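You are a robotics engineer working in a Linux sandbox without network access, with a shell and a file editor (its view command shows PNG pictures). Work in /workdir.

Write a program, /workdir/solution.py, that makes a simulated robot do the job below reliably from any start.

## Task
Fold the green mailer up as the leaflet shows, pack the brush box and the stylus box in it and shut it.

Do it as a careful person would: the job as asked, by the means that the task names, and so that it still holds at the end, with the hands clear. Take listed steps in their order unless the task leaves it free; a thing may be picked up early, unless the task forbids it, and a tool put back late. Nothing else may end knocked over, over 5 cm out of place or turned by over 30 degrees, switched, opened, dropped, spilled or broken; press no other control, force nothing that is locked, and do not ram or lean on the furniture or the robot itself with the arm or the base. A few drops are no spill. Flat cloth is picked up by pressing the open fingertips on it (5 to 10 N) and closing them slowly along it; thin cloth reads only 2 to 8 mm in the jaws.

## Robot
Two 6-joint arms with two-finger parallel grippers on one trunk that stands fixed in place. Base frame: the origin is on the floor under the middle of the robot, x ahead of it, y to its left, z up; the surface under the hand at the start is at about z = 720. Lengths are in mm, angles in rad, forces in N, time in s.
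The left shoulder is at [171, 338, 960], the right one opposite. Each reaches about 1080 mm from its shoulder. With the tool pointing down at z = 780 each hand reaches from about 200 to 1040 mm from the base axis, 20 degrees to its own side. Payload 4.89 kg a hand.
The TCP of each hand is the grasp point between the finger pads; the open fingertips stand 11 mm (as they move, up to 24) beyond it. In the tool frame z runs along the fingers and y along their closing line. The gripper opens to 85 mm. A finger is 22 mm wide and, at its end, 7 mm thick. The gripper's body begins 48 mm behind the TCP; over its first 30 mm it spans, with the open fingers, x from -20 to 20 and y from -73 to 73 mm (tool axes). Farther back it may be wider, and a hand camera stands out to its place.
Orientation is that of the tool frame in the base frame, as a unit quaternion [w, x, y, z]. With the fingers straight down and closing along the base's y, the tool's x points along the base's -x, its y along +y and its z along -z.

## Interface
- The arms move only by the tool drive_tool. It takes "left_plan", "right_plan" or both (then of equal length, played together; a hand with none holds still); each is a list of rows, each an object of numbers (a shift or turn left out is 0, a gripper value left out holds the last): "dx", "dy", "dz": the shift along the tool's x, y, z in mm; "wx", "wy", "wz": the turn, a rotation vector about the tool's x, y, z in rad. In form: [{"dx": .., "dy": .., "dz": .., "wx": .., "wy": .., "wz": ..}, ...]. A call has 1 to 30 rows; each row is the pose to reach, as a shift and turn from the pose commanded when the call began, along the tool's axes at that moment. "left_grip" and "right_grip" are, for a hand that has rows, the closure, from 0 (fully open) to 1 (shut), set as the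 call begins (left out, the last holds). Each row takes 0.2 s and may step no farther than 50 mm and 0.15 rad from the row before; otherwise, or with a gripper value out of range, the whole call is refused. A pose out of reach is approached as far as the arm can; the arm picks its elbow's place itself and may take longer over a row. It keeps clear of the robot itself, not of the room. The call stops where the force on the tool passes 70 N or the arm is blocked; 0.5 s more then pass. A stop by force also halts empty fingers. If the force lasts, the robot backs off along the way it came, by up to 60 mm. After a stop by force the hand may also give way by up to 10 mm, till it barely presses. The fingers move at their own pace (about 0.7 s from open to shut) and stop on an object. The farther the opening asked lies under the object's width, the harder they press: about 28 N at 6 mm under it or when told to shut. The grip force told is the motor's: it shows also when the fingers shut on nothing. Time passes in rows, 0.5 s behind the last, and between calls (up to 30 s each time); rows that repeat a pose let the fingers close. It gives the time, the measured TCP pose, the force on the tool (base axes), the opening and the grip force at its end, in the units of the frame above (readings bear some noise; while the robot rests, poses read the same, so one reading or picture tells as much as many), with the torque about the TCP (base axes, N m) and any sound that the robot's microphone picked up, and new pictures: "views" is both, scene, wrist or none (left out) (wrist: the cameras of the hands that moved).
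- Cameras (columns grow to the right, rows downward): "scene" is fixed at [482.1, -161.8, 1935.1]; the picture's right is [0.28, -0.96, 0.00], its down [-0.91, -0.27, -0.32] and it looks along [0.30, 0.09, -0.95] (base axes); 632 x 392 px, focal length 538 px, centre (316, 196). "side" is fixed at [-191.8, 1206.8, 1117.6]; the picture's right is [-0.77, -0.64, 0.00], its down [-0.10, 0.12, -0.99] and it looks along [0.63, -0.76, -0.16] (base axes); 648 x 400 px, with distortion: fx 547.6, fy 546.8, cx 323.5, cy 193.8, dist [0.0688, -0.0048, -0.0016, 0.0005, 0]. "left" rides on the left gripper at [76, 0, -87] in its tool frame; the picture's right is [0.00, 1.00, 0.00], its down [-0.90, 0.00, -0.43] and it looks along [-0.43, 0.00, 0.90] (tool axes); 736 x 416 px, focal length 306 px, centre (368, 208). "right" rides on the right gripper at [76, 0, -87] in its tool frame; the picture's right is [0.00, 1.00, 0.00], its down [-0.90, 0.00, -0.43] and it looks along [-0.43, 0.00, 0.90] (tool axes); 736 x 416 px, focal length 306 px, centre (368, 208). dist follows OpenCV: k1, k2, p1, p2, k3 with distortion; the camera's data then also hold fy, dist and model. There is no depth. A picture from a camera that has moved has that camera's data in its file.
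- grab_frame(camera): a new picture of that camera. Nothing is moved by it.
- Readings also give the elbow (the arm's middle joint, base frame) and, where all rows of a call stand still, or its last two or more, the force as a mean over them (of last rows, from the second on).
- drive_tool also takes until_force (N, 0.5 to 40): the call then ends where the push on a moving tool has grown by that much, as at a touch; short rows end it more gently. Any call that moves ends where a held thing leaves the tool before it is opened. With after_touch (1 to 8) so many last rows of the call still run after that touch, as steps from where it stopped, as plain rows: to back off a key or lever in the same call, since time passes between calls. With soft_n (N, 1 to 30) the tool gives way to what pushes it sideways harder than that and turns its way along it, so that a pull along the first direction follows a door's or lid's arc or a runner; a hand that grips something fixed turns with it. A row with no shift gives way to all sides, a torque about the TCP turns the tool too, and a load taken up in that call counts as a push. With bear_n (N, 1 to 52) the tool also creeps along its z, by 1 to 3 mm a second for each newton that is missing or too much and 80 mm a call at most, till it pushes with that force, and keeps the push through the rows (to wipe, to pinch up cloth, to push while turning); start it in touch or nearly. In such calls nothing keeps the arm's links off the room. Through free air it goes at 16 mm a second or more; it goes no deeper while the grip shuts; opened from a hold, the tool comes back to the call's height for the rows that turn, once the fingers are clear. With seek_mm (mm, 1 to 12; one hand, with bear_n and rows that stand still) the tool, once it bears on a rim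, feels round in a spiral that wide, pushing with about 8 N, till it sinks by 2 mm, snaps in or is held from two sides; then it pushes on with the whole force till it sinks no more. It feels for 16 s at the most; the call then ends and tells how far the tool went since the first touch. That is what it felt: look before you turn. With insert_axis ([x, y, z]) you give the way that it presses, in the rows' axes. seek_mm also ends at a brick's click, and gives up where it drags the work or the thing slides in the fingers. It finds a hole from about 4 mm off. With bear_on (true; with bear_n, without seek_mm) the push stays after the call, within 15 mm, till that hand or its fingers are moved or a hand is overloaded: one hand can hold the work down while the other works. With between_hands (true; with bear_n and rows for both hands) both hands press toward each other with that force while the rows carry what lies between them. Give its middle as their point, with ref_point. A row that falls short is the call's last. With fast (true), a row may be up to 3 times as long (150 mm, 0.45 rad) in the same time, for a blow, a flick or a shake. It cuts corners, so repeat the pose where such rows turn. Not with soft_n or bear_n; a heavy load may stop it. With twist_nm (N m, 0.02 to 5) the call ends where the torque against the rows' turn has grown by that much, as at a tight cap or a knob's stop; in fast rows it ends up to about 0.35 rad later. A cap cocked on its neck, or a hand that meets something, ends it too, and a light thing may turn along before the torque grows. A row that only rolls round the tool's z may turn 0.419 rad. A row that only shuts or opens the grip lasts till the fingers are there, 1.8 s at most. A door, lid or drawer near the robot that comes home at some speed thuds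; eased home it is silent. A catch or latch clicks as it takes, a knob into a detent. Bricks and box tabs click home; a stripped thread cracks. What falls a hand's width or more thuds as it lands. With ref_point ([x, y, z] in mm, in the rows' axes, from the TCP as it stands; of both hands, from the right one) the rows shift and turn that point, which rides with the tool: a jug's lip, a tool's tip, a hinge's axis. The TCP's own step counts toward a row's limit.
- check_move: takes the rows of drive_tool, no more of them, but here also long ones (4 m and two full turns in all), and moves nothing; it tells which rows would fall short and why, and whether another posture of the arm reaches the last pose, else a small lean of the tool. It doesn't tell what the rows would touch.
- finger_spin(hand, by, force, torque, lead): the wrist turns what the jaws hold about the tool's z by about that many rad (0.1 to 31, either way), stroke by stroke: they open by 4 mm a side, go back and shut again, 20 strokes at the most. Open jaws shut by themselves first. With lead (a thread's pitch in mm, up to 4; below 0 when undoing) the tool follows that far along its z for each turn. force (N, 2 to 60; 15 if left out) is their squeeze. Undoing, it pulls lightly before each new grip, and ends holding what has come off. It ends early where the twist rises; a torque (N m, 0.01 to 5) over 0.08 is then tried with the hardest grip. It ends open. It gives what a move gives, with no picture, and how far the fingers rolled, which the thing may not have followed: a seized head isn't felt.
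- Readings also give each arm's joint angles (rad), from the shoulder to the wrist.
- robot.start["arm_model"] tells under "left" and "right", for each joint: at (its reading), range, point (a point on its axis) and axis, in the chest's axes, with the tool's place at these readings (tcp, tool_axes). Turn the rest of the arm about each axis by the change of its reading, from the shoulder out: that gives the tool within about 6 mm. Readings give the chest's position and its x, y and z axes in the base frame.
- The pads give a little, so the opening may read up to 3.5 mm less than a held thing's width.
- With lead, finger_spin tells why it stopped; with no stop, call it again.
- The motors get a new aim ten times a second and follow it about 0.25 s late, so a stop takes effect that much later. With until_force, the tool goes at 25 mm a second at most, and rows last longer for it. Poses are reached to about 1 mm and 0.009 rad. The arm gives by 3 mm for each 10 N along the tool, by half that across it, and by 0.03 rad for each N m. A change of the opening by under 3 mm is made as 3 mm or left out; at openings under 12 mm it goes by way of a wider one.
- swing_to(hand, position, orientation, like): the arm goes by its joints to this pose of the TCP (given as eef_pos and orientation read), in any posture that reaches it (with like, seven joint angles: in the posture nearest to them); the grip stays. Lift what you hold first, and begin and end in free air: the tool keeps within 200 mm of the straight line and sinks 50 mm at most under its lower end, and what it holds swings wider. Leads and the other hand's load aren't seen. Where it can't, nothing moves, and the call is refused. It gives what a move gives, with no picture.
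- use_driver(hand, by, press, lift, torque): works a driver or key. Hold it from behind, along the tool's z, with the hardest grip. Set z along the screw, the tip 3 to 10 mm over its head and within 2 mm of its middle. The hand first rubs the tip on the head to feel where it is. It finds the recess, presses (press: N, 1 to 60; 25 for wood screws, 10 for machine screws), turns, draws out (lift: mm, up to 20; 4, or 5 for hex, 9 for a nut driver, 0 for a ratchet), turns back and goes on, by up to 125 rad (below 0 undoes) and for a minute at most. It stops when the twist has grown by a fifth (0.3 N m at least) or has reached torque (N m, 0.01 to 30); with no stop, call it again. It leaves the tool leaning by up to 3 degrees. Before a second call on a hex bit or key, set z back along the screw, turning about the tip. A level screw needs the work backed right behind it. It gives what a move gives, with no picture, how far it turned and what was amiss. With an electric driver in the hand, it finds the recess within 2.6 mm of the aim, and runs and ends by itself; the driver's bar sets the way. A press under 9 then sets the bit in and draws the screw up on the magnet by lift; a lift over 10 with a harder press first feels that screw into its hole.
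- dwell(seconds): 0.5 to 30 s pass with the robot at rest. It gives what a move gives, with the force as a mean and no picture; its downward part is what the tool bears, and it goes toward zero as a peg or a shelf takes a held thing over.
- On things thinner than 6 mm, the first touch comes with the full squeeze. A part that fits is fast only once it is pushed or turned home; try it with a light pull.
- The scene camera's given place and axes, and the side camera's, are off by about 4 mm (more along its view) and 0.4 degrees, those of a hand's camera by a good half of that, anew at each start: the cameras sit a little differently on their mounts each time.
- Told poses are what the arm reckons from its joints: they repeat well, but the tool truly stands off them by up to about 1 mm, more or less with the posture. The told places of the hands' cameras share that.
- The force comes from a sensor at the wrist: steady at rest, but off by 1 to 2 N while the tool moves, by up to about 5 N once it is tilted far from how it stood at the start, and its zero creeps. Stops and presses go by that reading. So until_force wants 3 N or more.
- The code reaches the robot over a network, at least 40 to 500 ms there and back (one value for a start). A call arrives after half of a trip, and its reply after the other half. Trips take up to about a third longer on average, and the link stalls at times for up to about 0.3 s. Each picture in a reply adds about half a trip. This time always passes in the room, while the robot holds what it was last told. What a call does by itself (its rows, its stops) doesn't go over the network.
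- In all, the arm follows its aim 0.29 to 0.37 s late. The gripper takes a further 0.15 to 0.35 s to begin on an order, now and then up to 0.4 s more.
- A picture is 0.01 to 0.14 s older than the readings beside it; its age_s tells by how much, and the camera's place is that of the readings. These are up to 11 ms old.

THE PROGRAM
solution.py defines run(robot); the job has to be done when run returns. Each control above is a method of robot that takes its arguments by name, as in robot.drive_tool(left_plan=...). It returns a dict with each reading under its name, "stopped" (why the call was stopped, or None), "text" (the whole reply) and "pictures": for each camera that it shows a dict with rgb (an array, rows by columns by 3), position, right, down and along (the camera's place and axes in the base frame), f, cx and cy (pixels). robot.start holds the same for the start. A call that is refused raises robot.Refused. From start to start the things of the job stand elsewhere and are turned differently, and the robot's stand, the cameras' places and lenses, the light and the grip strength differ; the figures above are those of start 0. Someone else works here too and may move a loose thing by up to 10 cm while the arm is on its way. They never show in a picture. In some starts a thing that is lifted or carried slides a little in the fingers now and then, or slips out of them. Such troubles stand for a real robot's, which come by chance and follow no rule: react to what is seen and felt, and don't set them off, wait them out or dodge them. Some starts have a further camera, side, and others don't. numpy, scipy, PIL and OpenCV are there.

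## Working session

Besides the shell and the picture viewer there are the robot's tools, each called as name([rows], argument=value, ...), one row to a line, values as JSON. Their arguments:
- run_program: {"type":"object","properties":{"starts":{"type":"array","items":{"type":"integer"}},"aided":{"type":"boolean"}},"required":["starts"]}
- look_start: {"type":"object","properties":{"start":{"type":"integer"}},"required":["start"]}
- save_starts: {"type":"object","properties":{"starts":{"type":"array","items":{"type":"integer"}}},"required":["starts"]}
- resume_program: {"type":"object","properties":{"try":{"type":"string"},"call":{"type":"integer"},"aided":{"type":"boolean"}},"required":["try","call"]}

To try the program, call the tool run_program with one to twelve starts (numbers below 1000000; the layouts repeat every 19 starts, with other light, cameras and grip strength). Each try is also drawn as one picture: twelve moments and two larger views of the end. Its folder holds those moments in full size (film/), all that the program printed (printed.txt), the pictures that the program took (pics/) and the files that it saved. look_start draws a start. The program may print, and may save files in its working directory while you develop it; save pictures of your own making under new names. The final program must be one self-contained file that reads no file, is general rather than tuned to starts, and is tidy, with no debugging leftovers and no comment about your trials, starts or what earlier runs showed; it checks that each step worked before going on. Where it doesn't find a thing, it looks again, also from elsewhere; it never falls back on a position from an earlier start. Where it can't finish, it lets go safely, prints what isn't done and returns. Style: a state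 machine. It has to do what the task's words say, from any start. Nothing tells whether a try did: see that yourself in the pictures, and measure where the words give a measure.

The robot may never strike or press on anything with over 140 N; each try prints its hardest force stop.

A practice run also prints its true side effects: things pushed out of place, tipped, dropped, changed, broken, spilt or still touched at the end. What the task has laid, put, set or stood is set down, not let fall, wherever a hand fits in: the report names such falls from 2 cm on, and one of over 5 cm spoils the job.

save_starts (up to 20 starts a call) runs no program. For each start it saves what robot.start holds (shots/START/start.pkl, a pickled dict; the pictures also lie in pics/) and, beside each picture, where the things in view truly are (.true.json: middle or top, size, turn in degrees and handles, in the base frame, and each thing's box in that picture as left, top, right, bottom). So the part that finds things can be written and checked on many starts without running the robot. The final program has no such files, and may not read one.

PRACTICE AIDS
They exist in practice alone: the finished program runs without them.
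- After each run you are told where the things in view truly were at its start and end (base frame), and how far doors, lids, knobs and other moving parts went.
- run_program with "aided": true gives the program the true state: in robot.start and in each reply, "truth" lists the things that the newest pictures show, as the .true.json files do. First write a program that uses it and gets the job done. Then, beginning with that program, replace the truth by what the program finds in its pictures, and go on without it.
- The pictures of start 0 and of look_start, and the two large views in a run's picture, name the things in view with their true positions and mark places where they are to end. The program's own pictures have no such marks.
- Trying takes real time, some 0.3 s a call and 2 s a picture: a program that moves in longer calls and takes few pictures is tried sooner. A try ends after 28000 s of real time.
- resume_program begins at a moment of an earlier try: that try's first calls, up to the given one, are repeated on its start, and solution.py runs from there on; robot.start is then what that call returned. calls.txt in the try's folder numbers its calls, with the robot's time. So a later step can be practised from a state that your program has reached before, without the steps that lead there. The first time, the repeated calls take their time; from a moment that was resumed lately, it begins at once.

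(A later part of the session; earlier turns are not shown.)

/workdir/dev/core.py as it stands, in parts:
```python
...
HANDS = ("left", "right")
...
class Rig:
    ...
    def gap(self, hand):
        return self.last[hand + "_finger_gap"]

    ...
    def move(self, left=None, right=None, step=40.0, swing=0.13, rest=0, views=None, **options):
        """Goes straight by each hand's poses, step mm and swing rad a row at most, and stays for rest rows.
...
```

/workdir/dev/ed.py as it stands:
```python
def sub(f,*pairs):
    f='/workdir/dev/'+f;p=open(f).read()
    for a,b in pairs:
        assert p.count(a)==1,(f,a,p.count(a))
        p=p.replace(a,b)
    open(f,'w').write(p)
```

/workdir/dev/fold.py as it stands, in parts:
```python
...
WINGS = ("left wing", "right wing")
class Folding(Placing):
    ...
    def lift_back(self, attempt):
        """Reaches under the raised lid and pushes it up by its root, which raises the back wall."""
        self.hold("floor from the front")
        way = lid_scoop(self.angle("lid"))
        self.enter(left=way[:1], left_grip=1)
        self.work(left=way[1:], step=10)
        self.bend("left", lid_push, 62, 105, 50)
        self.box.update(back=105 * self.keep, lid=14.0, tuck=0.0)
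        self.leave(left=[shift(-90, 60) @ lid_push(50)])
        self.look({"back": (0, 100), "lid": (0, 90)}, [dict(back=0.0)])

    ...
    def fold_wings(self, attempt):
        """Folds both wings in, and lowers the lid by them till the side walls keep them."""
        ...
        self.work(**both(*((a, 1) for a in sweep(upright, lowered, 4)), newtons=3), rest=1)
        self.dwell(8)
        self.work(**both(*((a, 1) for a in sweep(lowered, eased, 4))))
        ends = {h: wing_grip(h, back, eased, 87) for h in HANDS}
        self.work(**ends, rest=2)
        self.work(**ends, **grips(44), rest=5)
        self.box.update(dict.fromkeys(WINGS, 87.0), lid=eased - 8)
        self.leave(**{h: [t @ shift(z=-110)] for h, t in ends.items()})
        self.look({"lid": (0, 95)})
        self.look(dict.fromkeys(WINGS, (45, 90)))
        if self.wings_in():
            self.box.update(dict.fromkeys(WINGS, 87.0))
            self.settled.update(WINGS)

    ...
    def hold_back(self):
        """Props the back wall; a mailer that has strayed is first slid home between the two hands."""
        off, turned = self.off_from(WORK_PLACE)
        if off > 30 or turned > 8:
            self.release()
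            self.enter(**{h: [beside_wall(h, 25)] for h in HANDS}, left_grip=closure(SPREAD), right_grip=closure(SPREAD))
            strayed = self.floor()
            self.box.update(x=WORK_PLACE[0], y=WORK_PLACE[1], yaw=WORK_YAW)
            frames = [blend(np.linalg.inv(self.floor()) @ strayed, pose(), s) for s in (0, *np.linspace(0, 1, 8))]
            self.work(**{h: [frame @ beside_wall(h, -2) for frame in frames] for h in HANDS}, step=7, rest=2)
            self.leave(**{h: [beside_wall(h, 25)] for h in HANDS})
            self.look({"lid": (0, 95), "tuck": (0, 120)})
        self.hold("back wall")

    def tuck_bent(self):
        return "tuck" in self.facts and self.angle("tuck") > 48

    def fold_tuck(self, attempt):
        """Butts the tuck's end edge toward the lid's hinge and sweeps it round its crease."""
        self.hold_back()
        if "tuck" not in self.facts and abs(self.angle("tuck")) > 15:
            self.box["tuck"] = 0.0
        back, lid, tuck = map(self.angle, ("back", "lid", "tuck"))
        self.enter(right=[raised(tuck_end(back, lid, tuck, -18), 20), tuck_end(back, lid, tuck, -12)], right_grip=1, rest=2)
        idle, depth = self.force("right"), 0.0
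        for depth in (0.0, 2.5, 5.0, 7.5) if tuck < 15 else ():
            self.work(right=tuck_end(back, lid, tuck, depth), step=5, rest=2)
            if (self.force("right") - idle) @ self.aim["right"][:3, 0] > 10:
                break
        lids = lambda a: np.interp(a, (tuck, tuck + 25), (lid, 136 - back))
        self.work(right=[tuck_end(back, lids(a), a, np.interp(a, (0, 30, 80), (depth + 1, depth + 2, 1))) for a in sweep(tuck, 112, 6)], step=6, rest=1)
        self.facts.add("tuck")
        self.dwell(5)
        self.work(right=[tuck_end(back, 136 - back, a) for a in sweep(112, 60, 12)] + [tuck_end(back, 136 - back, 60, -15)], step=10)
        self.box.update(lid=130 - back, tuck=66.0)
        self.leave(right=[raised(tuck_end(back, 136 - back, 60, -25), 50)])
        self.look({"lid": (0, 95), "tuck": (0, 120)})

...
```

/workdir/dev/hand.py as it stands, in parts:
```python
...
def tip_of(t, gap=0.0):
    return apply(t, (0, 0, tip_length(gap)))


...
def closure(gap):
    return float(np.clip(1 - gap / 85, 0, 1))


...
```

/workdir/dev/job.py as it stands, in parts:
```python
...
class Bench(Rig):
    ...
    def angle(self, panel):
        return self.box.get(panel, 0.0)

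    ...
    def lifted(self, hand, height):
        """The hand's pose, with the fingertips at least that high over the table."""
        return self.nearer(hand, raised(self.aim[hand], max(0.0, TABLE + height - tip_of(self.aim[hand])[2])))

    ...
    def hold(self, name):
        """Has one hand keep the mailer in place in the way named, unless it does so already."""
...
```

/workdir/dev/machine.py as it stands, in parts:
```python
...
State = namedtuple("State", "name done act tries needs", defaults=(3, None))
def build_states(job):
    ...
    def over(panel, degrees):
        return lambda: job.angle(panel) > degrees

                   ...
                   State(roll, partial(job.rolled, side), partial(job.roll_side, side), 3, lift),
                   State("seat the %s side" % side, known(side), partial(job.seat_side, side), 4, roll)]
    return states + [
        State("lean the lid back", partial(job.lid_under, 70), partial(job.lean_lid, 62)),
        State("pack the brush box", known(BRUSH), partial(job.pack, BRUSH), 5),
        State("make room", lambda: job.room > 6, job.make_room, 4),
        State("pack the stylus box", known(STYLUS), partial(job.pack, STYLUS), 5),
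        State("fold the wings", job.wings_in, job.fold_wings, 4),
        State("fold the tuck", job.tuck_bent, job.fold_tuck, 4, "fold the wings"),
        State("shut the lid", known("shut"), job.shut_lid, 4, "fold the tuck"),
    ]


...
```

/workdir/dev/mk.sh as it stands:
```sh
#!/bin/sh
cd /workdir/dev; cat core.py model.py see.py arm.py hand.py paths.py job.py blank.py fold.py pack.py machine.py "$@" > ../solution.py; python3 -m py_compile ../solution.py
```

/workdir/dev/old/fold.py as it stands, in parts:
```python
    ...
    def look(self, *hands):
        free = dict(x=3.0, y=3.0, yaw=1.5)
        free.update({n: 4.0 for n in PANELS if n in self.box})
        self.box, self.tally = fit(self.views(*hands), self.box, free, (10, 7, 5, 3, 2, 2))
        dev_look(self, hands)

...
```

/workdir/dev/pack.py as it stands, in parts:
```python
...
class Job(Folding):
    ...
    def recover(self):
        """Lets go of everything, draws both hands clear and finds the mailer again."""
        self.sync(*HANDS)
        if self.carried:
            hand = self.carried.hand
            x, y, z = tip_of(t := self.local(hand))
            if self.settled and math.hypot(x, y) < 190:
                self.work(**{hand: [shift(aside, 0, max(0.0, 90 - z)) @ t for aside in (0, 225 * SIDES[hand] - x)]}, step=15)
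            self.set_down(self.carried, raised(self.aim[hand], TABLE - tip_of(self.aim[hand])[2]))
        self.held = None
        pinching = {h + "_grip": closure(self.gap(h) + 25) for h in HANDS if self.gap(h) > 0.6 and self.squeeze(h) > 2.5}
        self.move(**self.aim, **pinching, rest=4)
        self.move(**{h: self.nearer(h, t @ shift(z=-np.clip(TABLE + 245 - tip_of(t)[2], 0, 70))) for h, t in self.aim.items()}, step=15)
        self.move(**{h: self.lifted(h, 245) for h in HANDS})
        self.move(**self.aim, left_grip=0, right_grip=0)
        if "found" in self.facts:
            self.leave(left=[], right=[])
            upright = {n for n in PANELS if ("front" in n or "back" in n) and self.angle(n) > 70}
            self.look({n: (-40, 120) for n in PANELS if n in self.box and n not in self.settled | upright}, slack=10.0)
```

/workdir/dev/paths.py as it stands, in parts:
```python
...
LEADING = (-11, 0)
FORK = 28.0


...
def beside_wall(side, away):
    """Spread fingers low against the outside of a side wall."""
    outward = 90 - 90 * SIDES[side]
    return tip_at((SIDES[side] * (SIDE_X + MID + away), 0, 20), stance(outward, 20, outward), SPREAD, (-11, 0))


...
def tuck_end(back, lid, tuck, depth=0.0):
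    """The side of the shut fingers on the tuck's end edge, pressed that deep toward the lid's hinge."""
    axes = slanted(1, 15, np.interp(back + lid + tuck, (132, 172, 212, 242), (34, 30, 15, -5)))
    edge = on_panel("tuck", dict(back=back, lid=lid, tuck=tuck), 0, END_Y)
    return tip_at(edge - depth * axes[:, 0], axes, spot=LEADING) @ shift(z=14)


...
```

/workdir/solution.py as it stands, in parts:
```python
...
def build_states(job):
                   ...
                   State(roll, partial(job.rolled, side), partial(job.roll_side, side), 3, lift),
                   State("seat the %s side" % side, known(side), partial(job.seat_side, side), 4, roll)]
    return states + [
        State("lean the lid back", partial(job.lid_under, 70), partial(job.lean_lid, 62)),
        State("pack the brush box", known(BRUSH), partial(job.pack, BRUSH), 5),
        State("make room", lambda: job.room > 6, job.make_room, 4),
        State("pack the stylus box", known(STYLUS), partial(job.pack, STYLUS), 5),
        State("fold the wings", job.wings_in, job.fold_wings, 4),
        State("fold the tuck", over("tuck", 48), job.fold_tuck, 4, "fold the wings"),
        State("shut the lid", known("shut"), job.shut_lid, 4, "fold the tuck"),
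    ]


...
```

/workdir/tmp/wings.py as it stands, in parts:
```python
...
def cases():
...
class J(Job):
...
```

```bash
cd /workdir/dev && python3 - <<'E'
exec(open('ed.py').read())
sub('paths.py',('FORK = 28.0\n','FORK, SPREAD = 28.0, 50.0\n'),('SPREAD, (-11, 0))','SPREAD, LEADING)'))
sub('fold.py',
('''    def tuck_bent(self):
        return "tuck" in self.facts and self.angle("tuck") > 48

''',''),
('''        if "tuck" not in self.facts and abs(self.angle("tuck")) > 15:
            self.box["tuck"] = 0.0
''','''        self.settled.discard("tuck")
'''),
('''        self.facts.add("tuck")
''',''),
('''            self.look({"lid": (0, 95), "tuck": (0, 120)})
        self.hold("back wall")
''','''            self.look({"lid": (0, 95)})
        self.hold("back wall")
'''),
('''lid=14.0, tuck=0.0)
''','''lid=14.0, tuck=0.0)
        self.settled.add("tuck")
'''))
sub('machine.py',('''State("fold the tuck", job.tuck_bent,''','''State("fold the tuck", over("tuck", 48),'''))
sub('pack.py',('''        self.move(**{h: self.lifted(h, 245) for h in HANDS})
        self.move(**self.aim, left_grip=0, right_grip=0)
''','''        self.move(**{h: self.lifted(h, 245) for h in HANDS})
        self.move(**self.aim, left_grip=closure(SPREAD), right_grip=closure(SPREAD))
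'''))
E
./mk.sh && python3 dry.py 0 q | tail -2; cd ..; cat > tmp/wings2.py <<'E'
__name__='x'
exec(open('/workdir/tmp/wings.py').read())
W=[];D=[]
for n,d,vs in cases():
    j=J(d,vs); j.look(d['doubts']); b=j.box
    k=J(d,vs); k.box['tuck']=0.0; k.settled.add('tuck'); k.look({'lid':(0,95)}); k.look(dict.fromkeys(WINGS,(45,90))); c=k.box
    W.append([c[w] for w in WINGS])
    t0,t1=(tuck_end(s['back'],s['lid'],s['tuck']) for s in (b,c))
    D.append([*(tip_of(t1)-tip_of(t0))@t0[:3,:3],b['tuck'],c['lid']-b['lid']])
print(len(W),'wings min/max',np.min(W,0),np.max(W,0)); print('tuck end shift',np.min(D,0),np.mean(D,0),np.max(D,0))
E
python3 tmp/wings2.py
cat > dev/h3.py <<'E'
def HOOK(job):
    job.box["tuck"] = 0.0; job.settled.add("tuck"); job.settled -= set(WINGS)
    if job.gap("left") < 5:
        job.recover()
    else:
        job.fold_wings(1)
E
cd dev && python3 rsm.py "fold the tuck" "" 83_116 h3.py
```

```text
the mailer is folded, packed and shut
dry 0 227 calls 760 s
38 wings min/max [85.7 85. ] [89.2 88.9]
tuck end shift [ 0.  -0.1 -0.2 -5.4 -1.8] [ 0.1 -0.   0.1 -3.8 -1.3] [ 0.2  0.1  0.3 -2.  -0.7]
083_start116 271
```

```bash
cd /workdir; ls; ls dev tmp | head -100; cat dev/mk.sh; cat dev/h3.py; wc -l solution.py
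```

```text
__pycache__
dev
pics
runs
shots
solution.py
start0
tmp
dev:
_res.py
arm.py
blank.py
core.py
dry.py
ed.py
fake.py
fold.py
h1.py
h2.py
h3.py
hand.py
job.py
ld.py
log.py
machine.py
mk.sh
model.py
mont.py
old
pack.py
paths.py
r240.py
rs.py
rsm.py
see.py
sm.py
tr.sh
x1.py

tmp:
a.png
b.png
base0.py
bp.py
c.png
chk103.py
chk103b.py
col.py
d10.txt
d3.txt
dA.txt
dB.txt
e1.py
e2.py
edge.py
final_v1.py
final_v2.py
final_v3.py
final_v4.py
front.py
m.py
m2.py
mr.py
mr2.py
ov0.png
ov1.png
ov2.png
ov3.png
pk.py
plan.py
probe.py
r2.py
rect.py
ring.py
ring0.pkl
ring1.pkl
ring2.py
roll.py
show.py
show2.py
sweep.py
t1.py
t10.py
t11.py
t12.py
t13.py
t2.py
t20.py
t21.py
t3.py
t4.py
t5.py
t6.py
t7.py
t8.py
t9.py
v.png
v2.png
wings.py
wings2.py
z67.png
#!/bin/sh
cd /workdir/dev; cat core.py model.py see.py arm.py hand.py paths.py job.py blank.py fold.py pack.py machine.py "$@" > ../solution.py; python3 -m py_compile ../solution.py
def HOOK(job):
    job.box["tuck"] = 0.0; job.settled.add("tuck"); job.settled -= set(WINGS)
    if job.gap("left") < 5:
        job.recover()
    else:
        job.fold_wings(1)
1954 solution.py
```

resume_program(try="082_start116", call=277, aided=true)

```text
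start 116: the program ran to its end; ended at 892 s after 27 calls; force stops 0; side effects: none; picture: runs/084_start116/film.png
truly, at the start (base frame, mm): green mailer middle [815.0, -143.0, 721.0], turned 139.0 degrees; brush box middle [864.0, -417.0, 729.0], turned 142.0 degrees; green mailer inside top [812.0, -146.0, 723.0], turned 139.0 degrees; stylus box middle [833.0, 150.0, 729.0], turned -57.0 degrees; green mailer right inner wall middle [678.0, -24.0, 721.0], turned to -0.0 degrees (shut 90.0, open 0.0); green mailer tuck flap middle [661.0, -320.0, 721.0], turned to -0.0 degrees (shut 90.0, open 0.0); green mailer right wall top middle [702.0, -45.0, 721.0], turned to -0.0 degrees (shut 90.0, open 0.0); green mailer right outer wall middle [726.0, -66.0, 721.0], turned to -0.0 degrees (shut 90.0, open 0.0); green mailer lid middle [710.0, -263.0, 721.0], turned to -0.0 degrees (shut 90.0, open 0.0); green mailer right front ear middle [786.0, -13.0, 721.0], turned to -0.0 degrees (shut 90.0, open 0.0); green mailer left lid wing middle [784.0, -328.0, 721.0], turned to 0.0 degrees (shut 90.0, open 0.0); green mailer right lid wing middle [636.0, -199.0, 721.0], turned to 0.0 degrees (shut 90.0, open 0.0); green mailer right back ear middle [682.0, -132.0, 721.0], turned to 0.0 degrees (shut 90.0, open 0.0)
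truly, at the end (base frame, mm): green mailer middle [675.0, -26.0, 721.0], turned -58.0 degrees; brush box middle [701.0, -14.0, 732.0], turned -58.0 degrees; green mailer inside top [679.0, -24.0, 723.0], turned -58.0 degrees; stylus box middle [657.0, -37.0, 732.0], turned -57.0 degrees; green mailer right wall top middle [720.0, -98.0, 779.0], turned to 93.2 degrees (shut 90.0, open 0.0); green mailer left wall top middle [630.0, 47.0, 779.0], turned to 93.8 degrees (shut 90.0, open 0.0); green mailer right lid wing middle [717.0, -91.0, 757.0], turned to 88.9 degrees (shut 90.0, open 0.0); green mailer left lid wing middle [635.0, 40.0, 757.0], turned to 88.9 degrees (shut 90.0, open 0.0); green mailer right front ear middle [695.0, -114.0, 749.0], turned to 89.4 degrees (shut 90.0, open 0.0); green mailer left front ear middle [605.0, 31.0, 749.0], turned to 89.4 degrees (shut 90.0, open 0.0); green mailer right outer wall middle [722.0, -101.0, 751.0], turned to 89.5 degrees (shut 90.0, open 0.0); green mailer left outer wall middle [628.0, 49.0, 751.0], turned to 89.5 degrees (shut 90.0, open 0.0); green mailer right inner wall middle [718.0, -95.0, 751.0], turned to 86.1 degrees (shut 90.0, open 0.0); green mailer left inner wall middle [632.0, 43.0, 751.0], turned to 85.5 degrees (shut 90.0, open 0.0); green mailer lid middle [675.0, -26.0, 778.0], turned to 90.0 degrees (shut 90.0, open 0.0); green mailer right back ear middle [744.0, -83.0, 749.0], turned to 89.5 degrees (shut 90.0, open 0.0)
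truly, parts that move: green mailer right inner wall turns from 90 (shut) to 0 (open) degrees: -0 at the start, -0 to 109.8 on the way, 86.1 at the end; green mailer tuck flap turns from 90 (shut) to 0 (open) degrees: -0 at the start, -0 to 118.9 on the way, 89.6 at the end; green mailer right wall top turns from 90 (shut) to 0 (open) degrees: -0 at the start, -0.4 to 98.3 on the way, 93.2 at the end; green mailer right outer wall turns from 90 (shut) to 0 (open) degrees: -0 at the start, -0 to 90.5 on the way, 89.5 at the end; green mailer lid turns from 90 (shut) to 0 (open) degrees: -0 at the start, -56.8 to 90 on the way, 90 at the end; green mailer right front ear turns from 90 (shut) to 0 (open) degrees: -0 at the start, -44.3 to 155.5 on the way, 89.4 at the end; green mailer left lid wing turns from 90 (shut) to 0 (open) degrees: 0 at the start, -0.9 to 91.1 on the way, 88.9 at the end; green mailer right lid wing turns from 90 (shut) to 0 (open) degrees: 0 at the start, -0.3 to 93 on the way, 88.9 at the end
DONE
t892 fmax9 repeats: {'place the blank': 2}
```

```bash
cd /workdir/dev; cat _res.py log.py tr.sh; cat machine.py fold.py
```

```text
RESUMES = [{'n': 271, 'state': 'fold the tuck', 'attempts': {'find the mailer': 1, 'find the boxes': 1, 'clear the way': 1, 'place the blank': 2, 'calibrate the cameras': 1, 'lift the lid': 1, 'lift the back wall': 1, 'lift the front wall': 1, 'fold the front wall': 1, 'fold the back wall': 1, 'fold the right back ear': 1, 'fold the right front ear': 1, 'fold the left back ear': 1, 'fold the left front ear': 1, 'straighten the back wall': 1, 'clear the wings of the side flaps': 1, 'lift the left side': 1, 'roll the left side': 1, 'seat the left side': 1, 'lift the right side': 1, 'roll the right side': 1, 'seat the right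 side': 1, 'lean the lid back': 1, 'pack the brush box': 1, 'make room': 1, 'pack the stylus box': 1, 'fold the wings': 1}, 'job': {'box': ('DICT', [('x', 686.19104555879), ('y', -18.032144503712843), ('z', 719.8238041153187), ('yaw', -57.0679957858578), (('left', 0), 0.8790070973493422), (('left', 1), 0.27623932699076725), (('left', 2), 0.8000811537363021), (('left', 3), 0.029975541552459035), (('left', 4), -0.22699269695394633), (('left', 5), 0.07547676484655806), (('right', 0), -0.22099482299490364), (('right', 1), -2.8332729735779467), (('right', 2), 1.6287364982329728), (('right', 3), -0.12057570986575467), (('right', 4), 0.03183029261423036), (('right', 5), 0.036026740799543405), ('back', 89.0), ('lid', 47.921213876087265), ('tuck', -4.259341145365815), ('front', 90.0), ('left front ear', 90.0), ('right front ear', 90.0), ('left back ear', 90.0), ('right back ear', 90.0), ('left outer', 90.0), ('left top', 90.0), ('left inner', 90.0), ('right outer', 90.0), ('right top', 90.0), ('right inner', 90.0), ('left wing', 87.0), ('right wing', 87.0)]), 'level': ('DICT', [('left', 719.8657635230966), ('right', 719.7818447075408)]), 'facts': ('SET', [('ITEM', 'brush box'), ('ITEM', 'stylus box'), 'left', 'right', 'found', 'calibrated']), 'settled': ('SET', ['right front ear', 'back', 'left top', 'left wing', 'left back ear', 'left inner', 'right top', 'left outer', 'left front ear', 'right outer', 'right inner', 'right wing', 'front', 'right back ear']), 'held': None, 'aim': ('DICT', [('left', ('ARR', [[-0.8341916479954786, 0.5167533595799741, 0.19258831682476896, 545.9103597220167], [0.5035090044519273, 0.8561343150246988, -0.11624421307324967, 59.636942114382286], [-0.22495105434386542, 5.4290061897683145e-17, -0.9743700647852351, 1033.2490749893846], [0.0, 0.0, 0.0, 1.0]])),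 ('right', ('ARR', [[0.11680915066330513, -0.9927881825096848, -0.026967517320550655, 697.5817498785399], [-0.9673430857099773, -0.1198817111536073, 0.22332874839568334, -174.9434930904114], [-0.2249510543438654, -8.730533845902969e-17, -0.974370064785235, 1033.1651561738286], [0.0, 0.0, 0.0, 1.0]]))]), 'items': ('DICT', []), 'work_place': ('ARR', [678.0, -24.0]), 'lane': -120.04613149922562, 'clicked': True, 'carried': None, 'room': 12.683049920478247}, 'start': 116}]
STOP_AT = None
_run1 = run
def run(robot):
    global RESUME
    RESUME = min(RESUMES, key=lambda m: sum(np.linalg.norm(_rich(m["job"]["aim"])[h][:3, 3] - robot.start[h + "_eef_pos"]) for h in HANDS))
    return _run1(robot)


# ================================================================ development wrapper
import pickle as _pk, base64 as _b64, traceback as _tb, time as _time
np.set_printoptions(precision=1, suppress=True, linewidth=200)
RESUME, STOP_AT, HOOK = None, None, None
TNAME = {"front": "front wall", "back": "back wall", "lid": "lid", "tuck": "tuck flap"}
SHORT = {"front": "F", "back": "B"}
for _s in HANDS:
    TNAME.update({_s + " front ear": _s + " front ear", _s + " back ear": _s + " back ear", _s + " outer": _s + " outer wall", _s + " top": _s + " wall top", _s + " inner": _s + " inner wall", _s + " wing": _s + " lid wing"})
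    SHORT.update({_s + " " + n: _s[0] + k for n, k in (("front ear", "fe"), ("back ear", "be"), ("outer", "o"), ("top", "t"), ("inner", "i"), ("wing", "w"))})
def truth_of(r):
    t = r.get("truth") or []
    if isinstance(t, dict): t = t.get("things", [])
    return {x["name"]: x for x in t}
def true_state(T, old):
    st = {}
    for n, t in TNAME.items():
        if "green mailer " + t in T: st[n] = T["green mailer " + t]["now"]
    if "green mailer" in T:
        m = T["green mailer"]; A = [(0, 0)]; B = [m["centre"][:2]]; P = panel_poses({**old, **st})
        for n, t in TNAME.items():
            if n in st and " ear" not in n and "wing" not in n:
                A.append(apply(P[n], (*PANELS[n][1], MID))[:2]); B.append(T["green mailer " + t]["pivot"][:2])
        A, B = np.array(A, float), np.array(B, float); a, b = A - A.mean(0), B - B.mean(0)
        yaw = math.degrees(math.atan2((a[:, 0] * b[:, 1] - a[:, 1] * b[:, 0]).sum(), (a * b).sum())) if len(A) > 3 else m["yaw"]
        c = B.mean(0) - turn(UP, yaw)[:2, :2] @ A.mean(0)
        st.update(x=c[0], y=c[1], yaw=yaw, tilt=m.get("tilt", 0))
    return st
def _out(*a):
    with open("trace.txt", "a") as f: print(*a, file=f)
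class Spy:
    def __init__(s, robot, n=0):
        s._r = robot; s.start = robot.start; s.Refused = robot.Refused; s.n = n; s.job = None; s.T = truth_of(robot.start); s.t = robot.start.get("time_s", 0); s.fmax = 0
    def __getattr__(s, name):
        def call(**k):
            where = "<".join("%s:%d" % (f.name, f.lineno) for f in _tb.extract_stack()[::-1] if f.name not in ("call", "move", "go", "work", "travel", "run", "<module>", "dwell", "_look") and "solution" in f.filename)[:60]
            try: r = getattr(s._r, name)(**k)
            except s.Refused as e:
                _out("REFUSED", name, e); s.n += 1; raise
            s.n += 1; s.t = r.get("time_s", s.t)
            if name != "grab_frame": s.T = {}
            s.T.update(truth_of(r))
            line = "%d t%.1f %s" % (s.n, s.t, where)
            if name != "grab_frame" and s.job:
                for h in HANDS:
                    Mi = np.linalg.inv(s.job.floor(h)); w, x, y, z = r[h + "_orientation"]; g = r[h + "_finger_gap"]
                    T = pose(r[h + "_eef_pos"], Rotation.from_quat([x, y, z, w]).as_matrix()); F = Mi[:3, :3] @ r[h + "_wrist_force"]; s.fmax = max(s.fmax, np.linalg.norm(F))
                    if h + "_plan" in k or np.linalg.norm(F) > 4: line += " %s%s p%s f%s g%.1f" % (h[0].upper(), len(k.get(h + "_plan", ())), tip_of(Mi @ T, min(g, 85)), F, g)
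                if r["stopped"]: line += " STOP " + str(r["stopped"])[:110]
                for l in r["text"].split("\n"):
                    if any(w in l for w in ("reach", "sound", "click", "thud", "heard", "short")): line += " | " + l[:120]
            _out(line)
            return r
        return call
_look0, _views0 = Bench.look, Bench.views
def _views(g, *cameras):
    g.seen = _views0(g, *cameras); g.allseen = getattr(g, "allseen", []) + g.seen
    return g.seen
def tell(g, tag="look"):
    st = true_state(g.robot.T, g.box)
    Mi = np.linalg.inv(floor_pose({**g.box, **st}))
    s = "  %s %d: " % (tag, g.robot.n) + " ".join(f"{SHORT.get(k, k)}={v:.0f}({g.box.get(k, 0) - v:+.{int(k in ('x', 'y', 'yaw'))}f})" for k, v in st.items() if (k in g.box and k not in g.settled) or abs(v - g.box.get(k, 0)) > 2.5)
    s += "".join(f" {SHORT.get(k, k)}=?({v:.0f})" for k, v in g.box.items() if k in PANELS and k not in st and k not in g.settled and st)
    if not st: s += " ".join(f"{SHORT.get(k, k)}={v:.0f}" for k, v in g.box.items() if isinstance(k, str) and k not in g.settled)
    for n, x in g.robot.T.items():
        if "brush" in n or "stylus" in n:
            p = apply(Mi, x["centre"])
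            if abs(p[0]) < 110 and abs(p[1]) < 80: s += f" {n.split()[-2]}{p} y{x['yaw'] - st.get('yaw', 0):.0f} t{x.get('tilt')}"
    _out(s); return st
def _look(g, doubts=(), rivals=(), slack=3.0):
    before = dict(g.box); g.allseen = []; c = _time.process_time()
    try: _look0(g, doubts, rivals, slack)
    finally:
        st = tell(g, "look(%.1fs)" % (_time.process_time() - c))
        slim = [{k: v for k, v in w.items() if k not in ("rgb", "green", "evidence", "hidden")} | dict(png=cv2.imencode(".png", w["rgb"])[1], hid=np.packbits(w["hidden"])) for w in g.allseen]
        _pk.dump(dict(views=slim, before=before, after=dict(g.box), truth=st, doubts=dict(doubts), rivals=list(rivals), slack=slack, settled=set(g.settled)), open("look_%04d.pkl" % g.robot.n, "wb"))
Bench.look, Bench.views = _look, _views
KEEP = "box level facts settled held aim items work_place lane clicked carried room".split()
def _plain(v):
    if isinstance(v, Item): return ("ITEM", v.name)
    if isinstance(v, np.ndarray): return ("ARR", v.tolist())
    if isinstance(v, dict): return ("DICT", [(_plain(a), _plain(b)) for a, b in v.items()])
    if isinstance(v, set): return ("SET", [_plain(a) for a in v])
    return float(v) if isinstance(v, np.floating) else v
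def _rich(v):
    if isinstance(v, tuple) and v[0] in ("ITEM", "ARR", "DICT", "SET"):
        return {"ITEM": lambda x: BRUSH if x == BRUSH.name else STYLUS, "ARR": np.array, "DICT": lambda x: {_rich(a): _rich(b) for a, b in x}, "SET": lambda x: {_rich(a) for a in x}}[v[0]](v[1])
    return v
def run(robot):
    spy = Spy(robot, RESUME["n"] if RESUME else 0)
    job = spy.job = Job(spy)
    states = build_states(job)
    names = [state.name for state in states]
    index, attempts = 0, Counter()
    if RESUME:
        for k, v in RESUME["job"].items(): setattr(job, k, _rich(v))
        index = names.index(RESUME["state"]); attempts.update(RESUME["attempts"])
        if HOOK and HOOK(job): return
    log = []
    while index < len(states):
        state = states[index]
        if state.name == STOP_AT: break
        if state.done():
            index += 1
        elif state.needs and not states[names.index(state.needs)].done():
            index = names.index(state.needs)
        elif attempts[state.name] == state.tries:
            recover(job)
            print("not done:", names[index])
            break
        else:
            with open("states.txt", "a") as f: print(repr(dict(n=spy.n, state=state.name, attempts=dict(attempts), job={k: _plain(getattr(job, k)) for k in KEEP if hasattr(job, k)})), file=f)
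            attempts[state.name] += 1
            _out("== %s #%d call %d t%.0f" % (state.name, attempts[state.name], spy.n, spy.t))
            try:
                state.act(attempts[state.name] - 1)
            except (Trouble, robot.Refused) as trouble:
                print("[%d] %s: %s" % (spy.n, state.name, str(trouble)[:100])); _out("!! %s" % trouble)
                recover(job)
    else:
        print("DONE")
    print("t%.0f fmax%.0f repeats:" % (spy.t, spy.fmax), {k: v for k, v in attempts.items() if v > 1})
def scene(g, tag="", cams=("scene", "right", "left")):
    g.robot.T = {}
    for c in cams: g.robot.grab_frame(camera=c)
    st = true_state(g.robot.T, g.box)
    print(g.robot.n, tag, " ".join(f"{SHORT.get(k, k)}={v:.0f}" for k, v in st.items() if k in PANELS and abs(v) > 0.6 and k not in g.settled), *(g.floor()[:3, :3].T @ g.force(h) for h in HANDS))
#!/bin/sh
# tr.sh 35_7 [from-regex] [to-regex] [width]: trace excerpt; without regex only states and looks
d=$(ls -d /workdir/runs/$(printf %03d ${1%_*})_start$(case $1 in *_*) echo ${1#*_};; *) echo '*';; esac) | head -1)
if [ -z "$2" ]; then grep -E "^(==|  look|!!)" $d/trace.txt | cut -c1-${4:-220}; else sed -n "/$2/,/${3:-^XXX}/p" $d/trace.txt | grep -v " views:" | sed 's/<[a-z_]*:[0-9]*\(<[a-z_:0-9<]*\)\? / /; s/; the commanded pose.*//; s/stopped in //' | cut -c1-${4:-200}; fi


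# ---------------------------------------------------------------- the state machine

State = namedtuple("State", "name done act tries needs", defaults=(3, None))


def build_states(job):
    """The states in their order. Each acts till its check holds; needs names an earlier state whose check must still hold."""
    def known(fact):
        return lambda: fact in job.facts

    def over(panel, degrees):
        return lambda: job.angle(panel) > degrees

    states = [
        State("find the mailer", known("found"), job.find_mailer, 4),
        State("find the boxes", lambda: len(job.items) == 2, job.find_items, 4),
        State("clear the way", lambda: not job.obstacles(), job.clear_the_way, 6, "find the boxes"),
        State("place the blank", job.in_place, job.place_blank, 9),
        State("calibrate the cameras", known("calibrated"), job.calibrate, 3, "place the blank"),
        State("lift the lid", over("lid", 8), job.lift_lid, 4),
        State("lift the back wall", over("back", 40), job.lift_back, 3, "lift the lid"),
        State("lift the front wall", over("front", 20), job.lift_front, 7),
        State("fold the front wall", over("front", 76), job.fold_front, 3, "lift the front wall"),
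        State("fold the back wall", over("back", 79), job.fold_back),
    ]
    for side in ("right", "left"):
        for wall in ("back", "front"):
            ear = "%s %s ear" % (side, wall)
            states.append(State("fold the " + ear, over(ear, 70), partial(job.fold_ear, side, wall)))
    states += [State("straighten the back wall", over("back", 82), job.straighten_back),
               State("clear the wings of the side flaps", partial(job.lid_under, 93), partial(job.lean_lid, 22))]
    for side in HANDS:
        lift, roll = "lift the %s side" % side, "roll the %s side" % side
        states += [State(lift, over(side + " outer", 33), partial(job.lift_side, side), 4, "straighten the back wall"),
                   State(roll, partial(job.rolled, side), partial(job.roll_side, side), 3, lift),
                   State("seat the %s side" % side, known(side), partial(job.seat_side, side), 4, roll)]
    return states + [
        State("lean the lid back", partial(job.lid_under, 70), partial(job.lean_lid, 62)),
        State("pack the brush box", known(BRUSH), partial(job.pack, BRUSH), 5),
        State("make room", lambda: job.room > 6, job.make_room, 4),
        State("pack the stylus box", known(STYLUS), partial(job.pack, STYLUS), 5),
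        State("fold the wings", job.wings_in, job.fold_wings, 4),
        State("fold the tuck", over("tuck", 48), job.fold_tuck, 4, "fold the wings"),
        State("shut the lid", known("shut"), job.shut_lid, 4, "fold the tuck"),
    ]


def recover(job):
    for _ in range(2):
        try:
            return job.recover()
        except (Trouble, job.robot.Refused) as trouble:
            print("while letting go:", trouble)


def run(robot):
    job = Job(robot)
    states = build_states(job)
    names = [state.name for state in states]
    index, attempts = 0, Counter()
    while index < len(states):
        state = states[index]
        if state.done():
            index += 1
        elif state.needs and not states[names.index(state.needs)].done():
            index = names.index(state.needs)
        elif attempts[state.name] == state.tries:
            recover(job)
            print("not done:", "; ".join(names[index:]))
            return
        else:
            attempts[state.name] += 1
            try:
< truncated lines 215-233 >
...ttempt, 166.0)

    def bear_on_table(self, hand, t):
        """The height over a pose at which the fingers just bear on the table, and the force read in free air."""
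        idle, height = self.force(hand), 0.0
        for _ in range(3):
            height -= 2.8
            self.work(**{hand: raised(t, height)}, step=4, rest=3)
            borne = (self.force(hand) - idle)[2]
            if borne > 3:
                return height + SOFTNESS * (borne - 2.0), idle
        return -1.5, idle

    def lift_edge(self, hand, edge, first, last, seconds, newtons, gap=0.0):
        """Butts the fingertips against a panel's cut edge and carries it up by friction, so that it stays raised."""
        first = first if first > 5 else 0.0
        beside = edge(first, -8)
        self.enter(**{hand: [raised(beside, 20), raised(beside, 5)], hand + "_grip": closure(gap)}, rest=3)
        height, idle = (-4.0, self.force(hand)) if first else self.bear_on_table(hand, beside)
        self.work(**{hand: raised(beside, height)}, rest=1)
        depth, holding = SOFTNESS * newtons, self.local(OTHER[hand])
        for _ in range(5):
            brace = shift(*(0.45 * depth * beside[:3, 0] * (1, 1, 0))) @ holding
            self.work(**{hand: raised(edge(first, depth), height), OTHER[hand]: brace}, step=4, rest=3)
            push = (self.force(hand) - idle) @ self.aim[hand][:3, 0]
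            if push > 0.85 * newtons:
                break
            depth += min(0.45 * (newtons - push), 3.0)
        else:
            raise Trouble("the edge of the card was not felt")
        way = [raised(edge(a, depth), height) for a in sweep(first, last, 5)[1:]]
        self.work(**{hand: way[:3]}, step=2)
        self.work(**{hand: way[3:] or way[-1]}, step=5, rest=1)
        self.dwell(seconds)
        self.work(**{hand: edge(last, -8), OTHER[hand]: holding}, step=10)
        self.leave(**{hand: []})

    def bend(self, hand, push, first, last, back_to, seconds=8.0):
        """Pushes a panel over, holds it so that its crease sets, and lets it come back gently."""
        self.work(**{hand: [push(a) for a in sweep(first, last, 12)]}, step=15, rest=1)
        self.dwell(seconds)
        self.work(**{hand: [push(a) for a in sweep(last, back_to, 15)[1:]]}, step=20)

    def lift_lid(self, attempt):
        self.hold("floor from the front")
        angle = 36 + 4 * attempt
        self.lift_edge("left", lid_edge, self.angle("lid"), angle, 5, 12)
        self.box.update(back=0.0, lid=0.4 * angle)
        self.look({"lid": (0, 40)})

    def lift_back(self, attempt):
        """Reaches under the raised lid and pushes it up by its root, which raises the back wall."""
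        self.hold("floor from the front")
        way = lid_scoop(self.angle("lid"))
        self.enter(left=way[:1], left_grip=1)
        self.work(left=way[1:], step=10)
        self.bend("left", lid_push, 62, 105, 50)
        self.box.update(back=105 * self.keep, lid=14.0, tuck=0.0)
        self.settled.add("tuck")
        self.leave(left=[shift(-90, 60) @ lid_push(50)])
        self.look({"back": (0, 100), "lid": (0, 90)}, [dict(back=0.0)])

    def lift_front(self, attempt):
        self.hold("floor from the left")
        angle = min(62 + 6 * attempt, 80)
        self.lift_edge("right", front_edge, self.angle("front"), angle, 3, (10.5, 12.5, 9)[attempt % 3], FORK)
        self.box["front"] = 0.45 * angle
        self.look({"front": (0, 60)})

    def fold_wall(self, wall, angle, seconds=8.0):
        hand, first = ("left", 55) if wall == "back" else ("right", 21)
        self.enter(**{hand: [behind(wall)], hand + "_grip": 1})
        self.bend(hand, lambda a: wall_push(wall, a), first, angle, 70, seconds)
        self.leave(**{hand: [behind(wall)]})

    def fold_front(self, attempt):
        self.hold("floor from the left")
        self.fold_wall("front", self.overbend(attempt))
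        self.box.update({"front": 90.0, "left front ear": -20.0, "right front ear": -20.0})
        self.look({"front": (20, 110), "left front ear+right front ear": (-30, 0)})

    def fold_back(self, attempt):
        self.hold("right flap")
        self.fold_wall("back", self.overbend(attempt))
        self.box.update({"back": 88.0, "lid": 5.0, "left back ear": -6.0, "right back ear": -6.0})
        self.look({"back": (50, 110), "lid": (-20, 40)})

    def hold_front(self, hand):
        """Pinches the front wall, and by it slides the mailer back to where the other hand works best."""
        self.hold("front wall, " + hand)
        self.box["front"] = 90.0
        place = self.work_place if hand == "right" and "left" not in self.facts else WORK_PLACE
        off, turned = self.off_from(place)
        if off > 7 or turned > 3:
            t = self.local(hand)
            self.box.update(x=place[0], y=place[1], yaw=WORK_YAW)
            self.work(**{hand: t}, step=8, swing=0.04, rest=2)
            self.look()

    def fold_ear(self, side, wall, attempt):
        self.hold_front(OTHER[side])
        name = "%s %s ear" % (side, wall)
        first = min(self.angle(name), 60) - 17

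        def push(angle):
            return ear_push(side, wall, self.box, angle)
        self.enter(**{side: [aside(side, push(first)), push(first)], side + "_grip": 1})
        self.bend(side, push, first, self.overbend(attempt), 65)
        self.box[name] = 90.0
        self.leave(**{side: [aside(side, push(65))]})
        self.look({"back": (60, 100), name: (-20, 120)})

    def straighten_back(self, attempt):
        """Pushing the ears in leans the back wall out again, and then their tips stand too high for the side walls."""
        self.hold_front("right")
        self.fold_wall("back", 96 + 3 * attempt, 1 + 4 * attempt)
        self.box["back"] = 85.0
        self.look({"back": (60, 100)})

    def lift_side(self, side, attempt):
        self.hold_front(OTHER[side])
        self.lift_edge(side, side_edge(side), self.angle(side + " outer"), 86, 5 + 4 * attempt, 8.5)
        self.box.update(side_angles(side, 43.0, 0.0, 0.0))
        self.look({side + " outer": (0, 70)})

    def roll_side(self, side, attempt):
        """Stands the outer wall up and rolls the inner wall over the ears, between the two fingers."""
        self.hold_front(OTHER[side])
        self.clicked = False
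        lead, way, gaps = roll_way(side, self.bend_of(side) > 45)
        self.enter(**{side: lead, side + "_grip": closure(gaps[0])})
        for gap, t, after in zip(gaps, way, way[1:] + way[-1:]):
            self.work(**{side: [t, t, t, after], side + "_grip": closure(gap if gap > 10 else 3)}, step=12, rest=1)
        for height in (0.0, 2.5, 5.0, 0.0, 5.0):
            if 11.5 < self.gap(side) < 25:
                self.work(**{side: raised(way[-1], height), side + "_grip": 1}, rest=5)
        self.work(**{side: way[-1], side + "_grip": closure(32)}, rest=4)
        self.box.update(side_angles(side, 90.0, 90.0, 90.0))
        self.leave(**{side: [raised(way[-1], 60)]})
        self.see_side(side)

    def see_side(self, side):
        """The tab may click into the floor at any moment from the rolling on; till then the wall can spring open."""
        if self.clicked:
            self.settle_side(side)
        self.look(rivals=[] if self.clicked else [side_angles(side, *a) for a in ((45, 40, 40), (50, 15, 70))])

    def bend_of(self, side):
        return self.angle(side + " top") + self.angle(side + " inner")

    def rolled(self, side):
        return self.angle(side + " outer") > 78 and self.bend_of(side) > 160

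    def settle_side(self, side):
        folds = {**side_angles(side, 90.0, 90.0, 90.0), side + " front ear": 90.0, side + " back ear": 90.0}
        if OTHER[side] in self.facts:
            folds.update(front=90.0, back=89.0)
        self.box.update(folds)
        self.settled.update(folds)

    def seat_side(self, side, attempt):
        """Presses on the wall's top till the tab is home in the floor."""
        self.hold_front(OTHER[side])
        top = shift(SIDES[side] * (0, -2.5, 2.5, 0)[attempt % 4]) @ wall_top(side)
        self.enter(**{side: [raised(top, 20)], side + "_grip": 1})
        self.press(side, top, min(20 + 10 * attempt, 45))
        self.leave(**{side: [raised(top, 20)]})
        self.see_side(side)
        if self.clicked:
            self.facts.add(side)

    def lean_lid(self, degrees, attempt):
        """Bends the lid back by that much beyond the wall; till the sides stand, a back ear keeps the wall up meanwhile."""
        if "back" in self.settled:
            self.hold_front("left")
        else:
            self.hold("back ear")
        back, lid = self.angle("back"), self.angle("lid")
        last = degrees + 8 * attempt
        self.enter(right=[lid_prop(back, lid + 15) @ shift(z=-40), lid_prop(back, lid + 15)], right_grip=1)
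        self.bend("right", lambda a: lid_prop(back, -a), -lid - 15, last, 0.6 * last - 25, 6)
        self.box["lid"] = 6 - 0.6 * last
        self.leave(right=[self.local("right") @ shift(z=-40)])
        self.look({"lid": (-60, 20)})
        self.release()

    def lid_under(self, degrees):
        return self.angle("back") + self.angle("lid") < degrees

    def fold_wings(self, attempt):
        """Folds both wings in, and lowers the lid by them till the side walls keep them."""
        self.release()
        if attempt:
            self.settled -= set(WINGS)
            self.look({"lid": (-40, 95), **dict.fromkeys(WINGS, (0, 90))})
        back, lid = self.angle("back"), self.angle("lid")
        upright, lowered, eased = LID_UPRIGHT - back, 150 + 3 * attempt - back, 135 + 3 * attempt - back
        wings = {h: self.angle(h + " wing") for h in HANDS}

        def both(*stages, away=0.0, newtons=0.0):
            return {h: [pressed(wing_grip(h, back, a, wings[h] + share * (92 - wings[h])) @ shift(z=-away), newtons)
                        for a, share in stages] for h in HANDS}

        def grips(gap):
            return {h + "_grip": closure(gap) for h in HANDS}
        before = both((lid, 0), away=np.interp(lid, (0, 30), (45, 110)))
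        self.enter(**{h: before[h] + both((lid, 0))[h] for h in HANDS}, **grips(38), rest=1)
        self.work(**both(*((a, 0) for a in sweep(lid, max(lid, upright)))), step=10)
        lid = max(lid, upright)
        self.work(**both((lid, 0)), **grips(0), rest=6)
        if not all(0.6 < self.gap(h) < 7 for h in HANDS):
            raise Trouble("a wing is not between the fingers")
        self.work(**both(*((a, 0) for a in sweep(lid, upright, 4)), newtons=7), step=10, rest=1)
        self.work(**both(*((upright, s) for s in np.linspace(0, 1, 17)), newtons=7), rest=1)
        self.work(**both(*((a, 1) for a in sweep(upright, lowered, 4)), newtons=3), rest=1)
        self.dwell(8)
        self.work(**both(*((a, 1) for a in sweep(lowered, eased, 4))))
        ends = {h: wing_grip(h, back, eased, 87) for h in HANDS}
        self.work(**ends, rest=2)
        self.work(**ends, **grips(44), rest=5)
        self.box.update(dict.fromkeys(WINGS, 87.0), lid=eased - 8)
        self.leave(**{h: [t @ shift(z=-110)] for h, t in ends.items()})
        self.look({"lid": (0, 95)})
        self.look(dict.fromkeys(WINGS, (45, 90)))
        if self.wings_in():
            self.box.update(dict.fromkeys(WINGS, 87.0))
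            self.settled.update(WINGS)

    def wings_in(self):
        return self.angle("lid") > 29 and all(self.angle(wing) > 72 for wing in WINGS)

    def hold_back(self):
        """Props the back wall; a mailer that has strayed is first slid home between the two hands."""
        off, turned = self.off_from(WORK_PLACE)
        if off > 30 or turned > 8:
            self.release()
            self.enter(**{h: [beside_wall(h, 25)] for h in HANDS}, left_grip=closure(SPREAD), right_grip=closure(SPREAD))
            strayed = self.floor()
            self.box.update(x=WORK_PLACE[0], y=WORK_PLACE[1], yaw=WORK_YAW)
            frames = [blend(np.linalg.inv(self.floor()) @ strayed, pose(), s) for s in (0, *np.linspace(0, 1, 8))]
            self.work(**{h: [frame @ beside_wall(h, -2) for frame in frames] for h in HANDS}, step=7, rest=2)
            self.leave(**{h: [beside_wall(h, 25)] for h in HANDS})
            self.look({"lid": (0, 95)})
        self.hold("back wall")

    def fold_tuck(self, attempt):
        """Butts the tuck's end edge toward the lid's hinge and sweeps it round its crease."""
        self.hold_back()
        self.settled.discard("tuck")
        back, lid, tuck = map(self.angle, ("back", "lid", "tuck"))
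        self.enter(right=[raised(tuck_end(back, lid, tuck, -18), 20), tuck_end(back, lid, tuck, -12)], right_grip=1, rest=2)
        idle, depth = self.force("right"), 0.0
        for depth in (0.0, 2.5, 5.0, 7.5) if tuck < 15 else ():
            self.work(right=tuck_end(back, lid, tuck, depth), step=5, rest=2)
            if (self.force("right") - idle) @ self.aim["right"][:3, 0] > 10:
                break
        lids = lambda a: np.interp(a, (tuck, tuck + 25), (lid, 136 - back))
        self.work(right=[tuck_end(back, lids(a), a, np.interp(a, (0, 30, 80), (depth + 1, depth + 2, 1))) for a in sweep(tuck, 112, 6)], step=6, rest=1)
        self.dwell(5)
        self.work(right=[tuck_end(back, 136 - back, a) for a in sweep(112, 60, 12)] + [tuck_end(back, 136 - back, 60, -15)], step=10)
        self.box.update(lid=130 - back, tuck=66.0)
        self.leave(right=[raised(tuck_end(back, 136 - back, 60, -25), 50)])
        self.look({"lid": (0, 95), "tuck": (0, 120)})

    def shut_lid(self, attempt):
        """Leads the tuck in behind the front wall and presses the lid down level."""
        self.hold_back()
        back, lid, tuck = map(self.angle, ("back", "lid", "tuck"))
        entered = 159 - back
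        if lid < 72 or tuck < 88:
            way = [straddle(back, lid, a) for a in sweep(tuck - 15, 122)]
            self.enter(right=[raised(way[0], 15)], right_grip=closure(STRADDLE))
            self.work(right=way + [straddle(back, a, 122) for a in sweep(lid, entered, 4)], step=8)
            self.work(right=[lid_press(back, entered + 1, lean) for lean in sweep(40, -18)], step=8)
        else:
            entered = lid - 8
            self.enter(right=[lid_press(back, entered, back + entered - 180)], right_grip=closure(STRADDLE))
        way = [lid_press(back, a, back + a - 180) for a in sweep(entered + 2, 182.5 + attempt - back, 3)]
        self.work(right=way, step=4, until_force=20, rest=1)
        self.dwell(5)
        self.box.update(lid=180 - back, tuck=90.0)
        self.leave(right=[])
        self.release()
        self.go(left=rear_pose(), left_grip=0, rest=2, views="wrist")
        gape = lid_gape(corrected(self.views("left")[0], self.box), floor_pose(self.box))
        self.leave(left=[])
        self.box.update(lid=180 - back - gape, tuck=90 + gape)
        if gape < 3:
            self.facts.add("shut")
        elif gape > 20:
            self.look({"lid": (0, 75), "tuck": (0, 120)}, [dict(lid=55.0, tuck=70.0)])
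```

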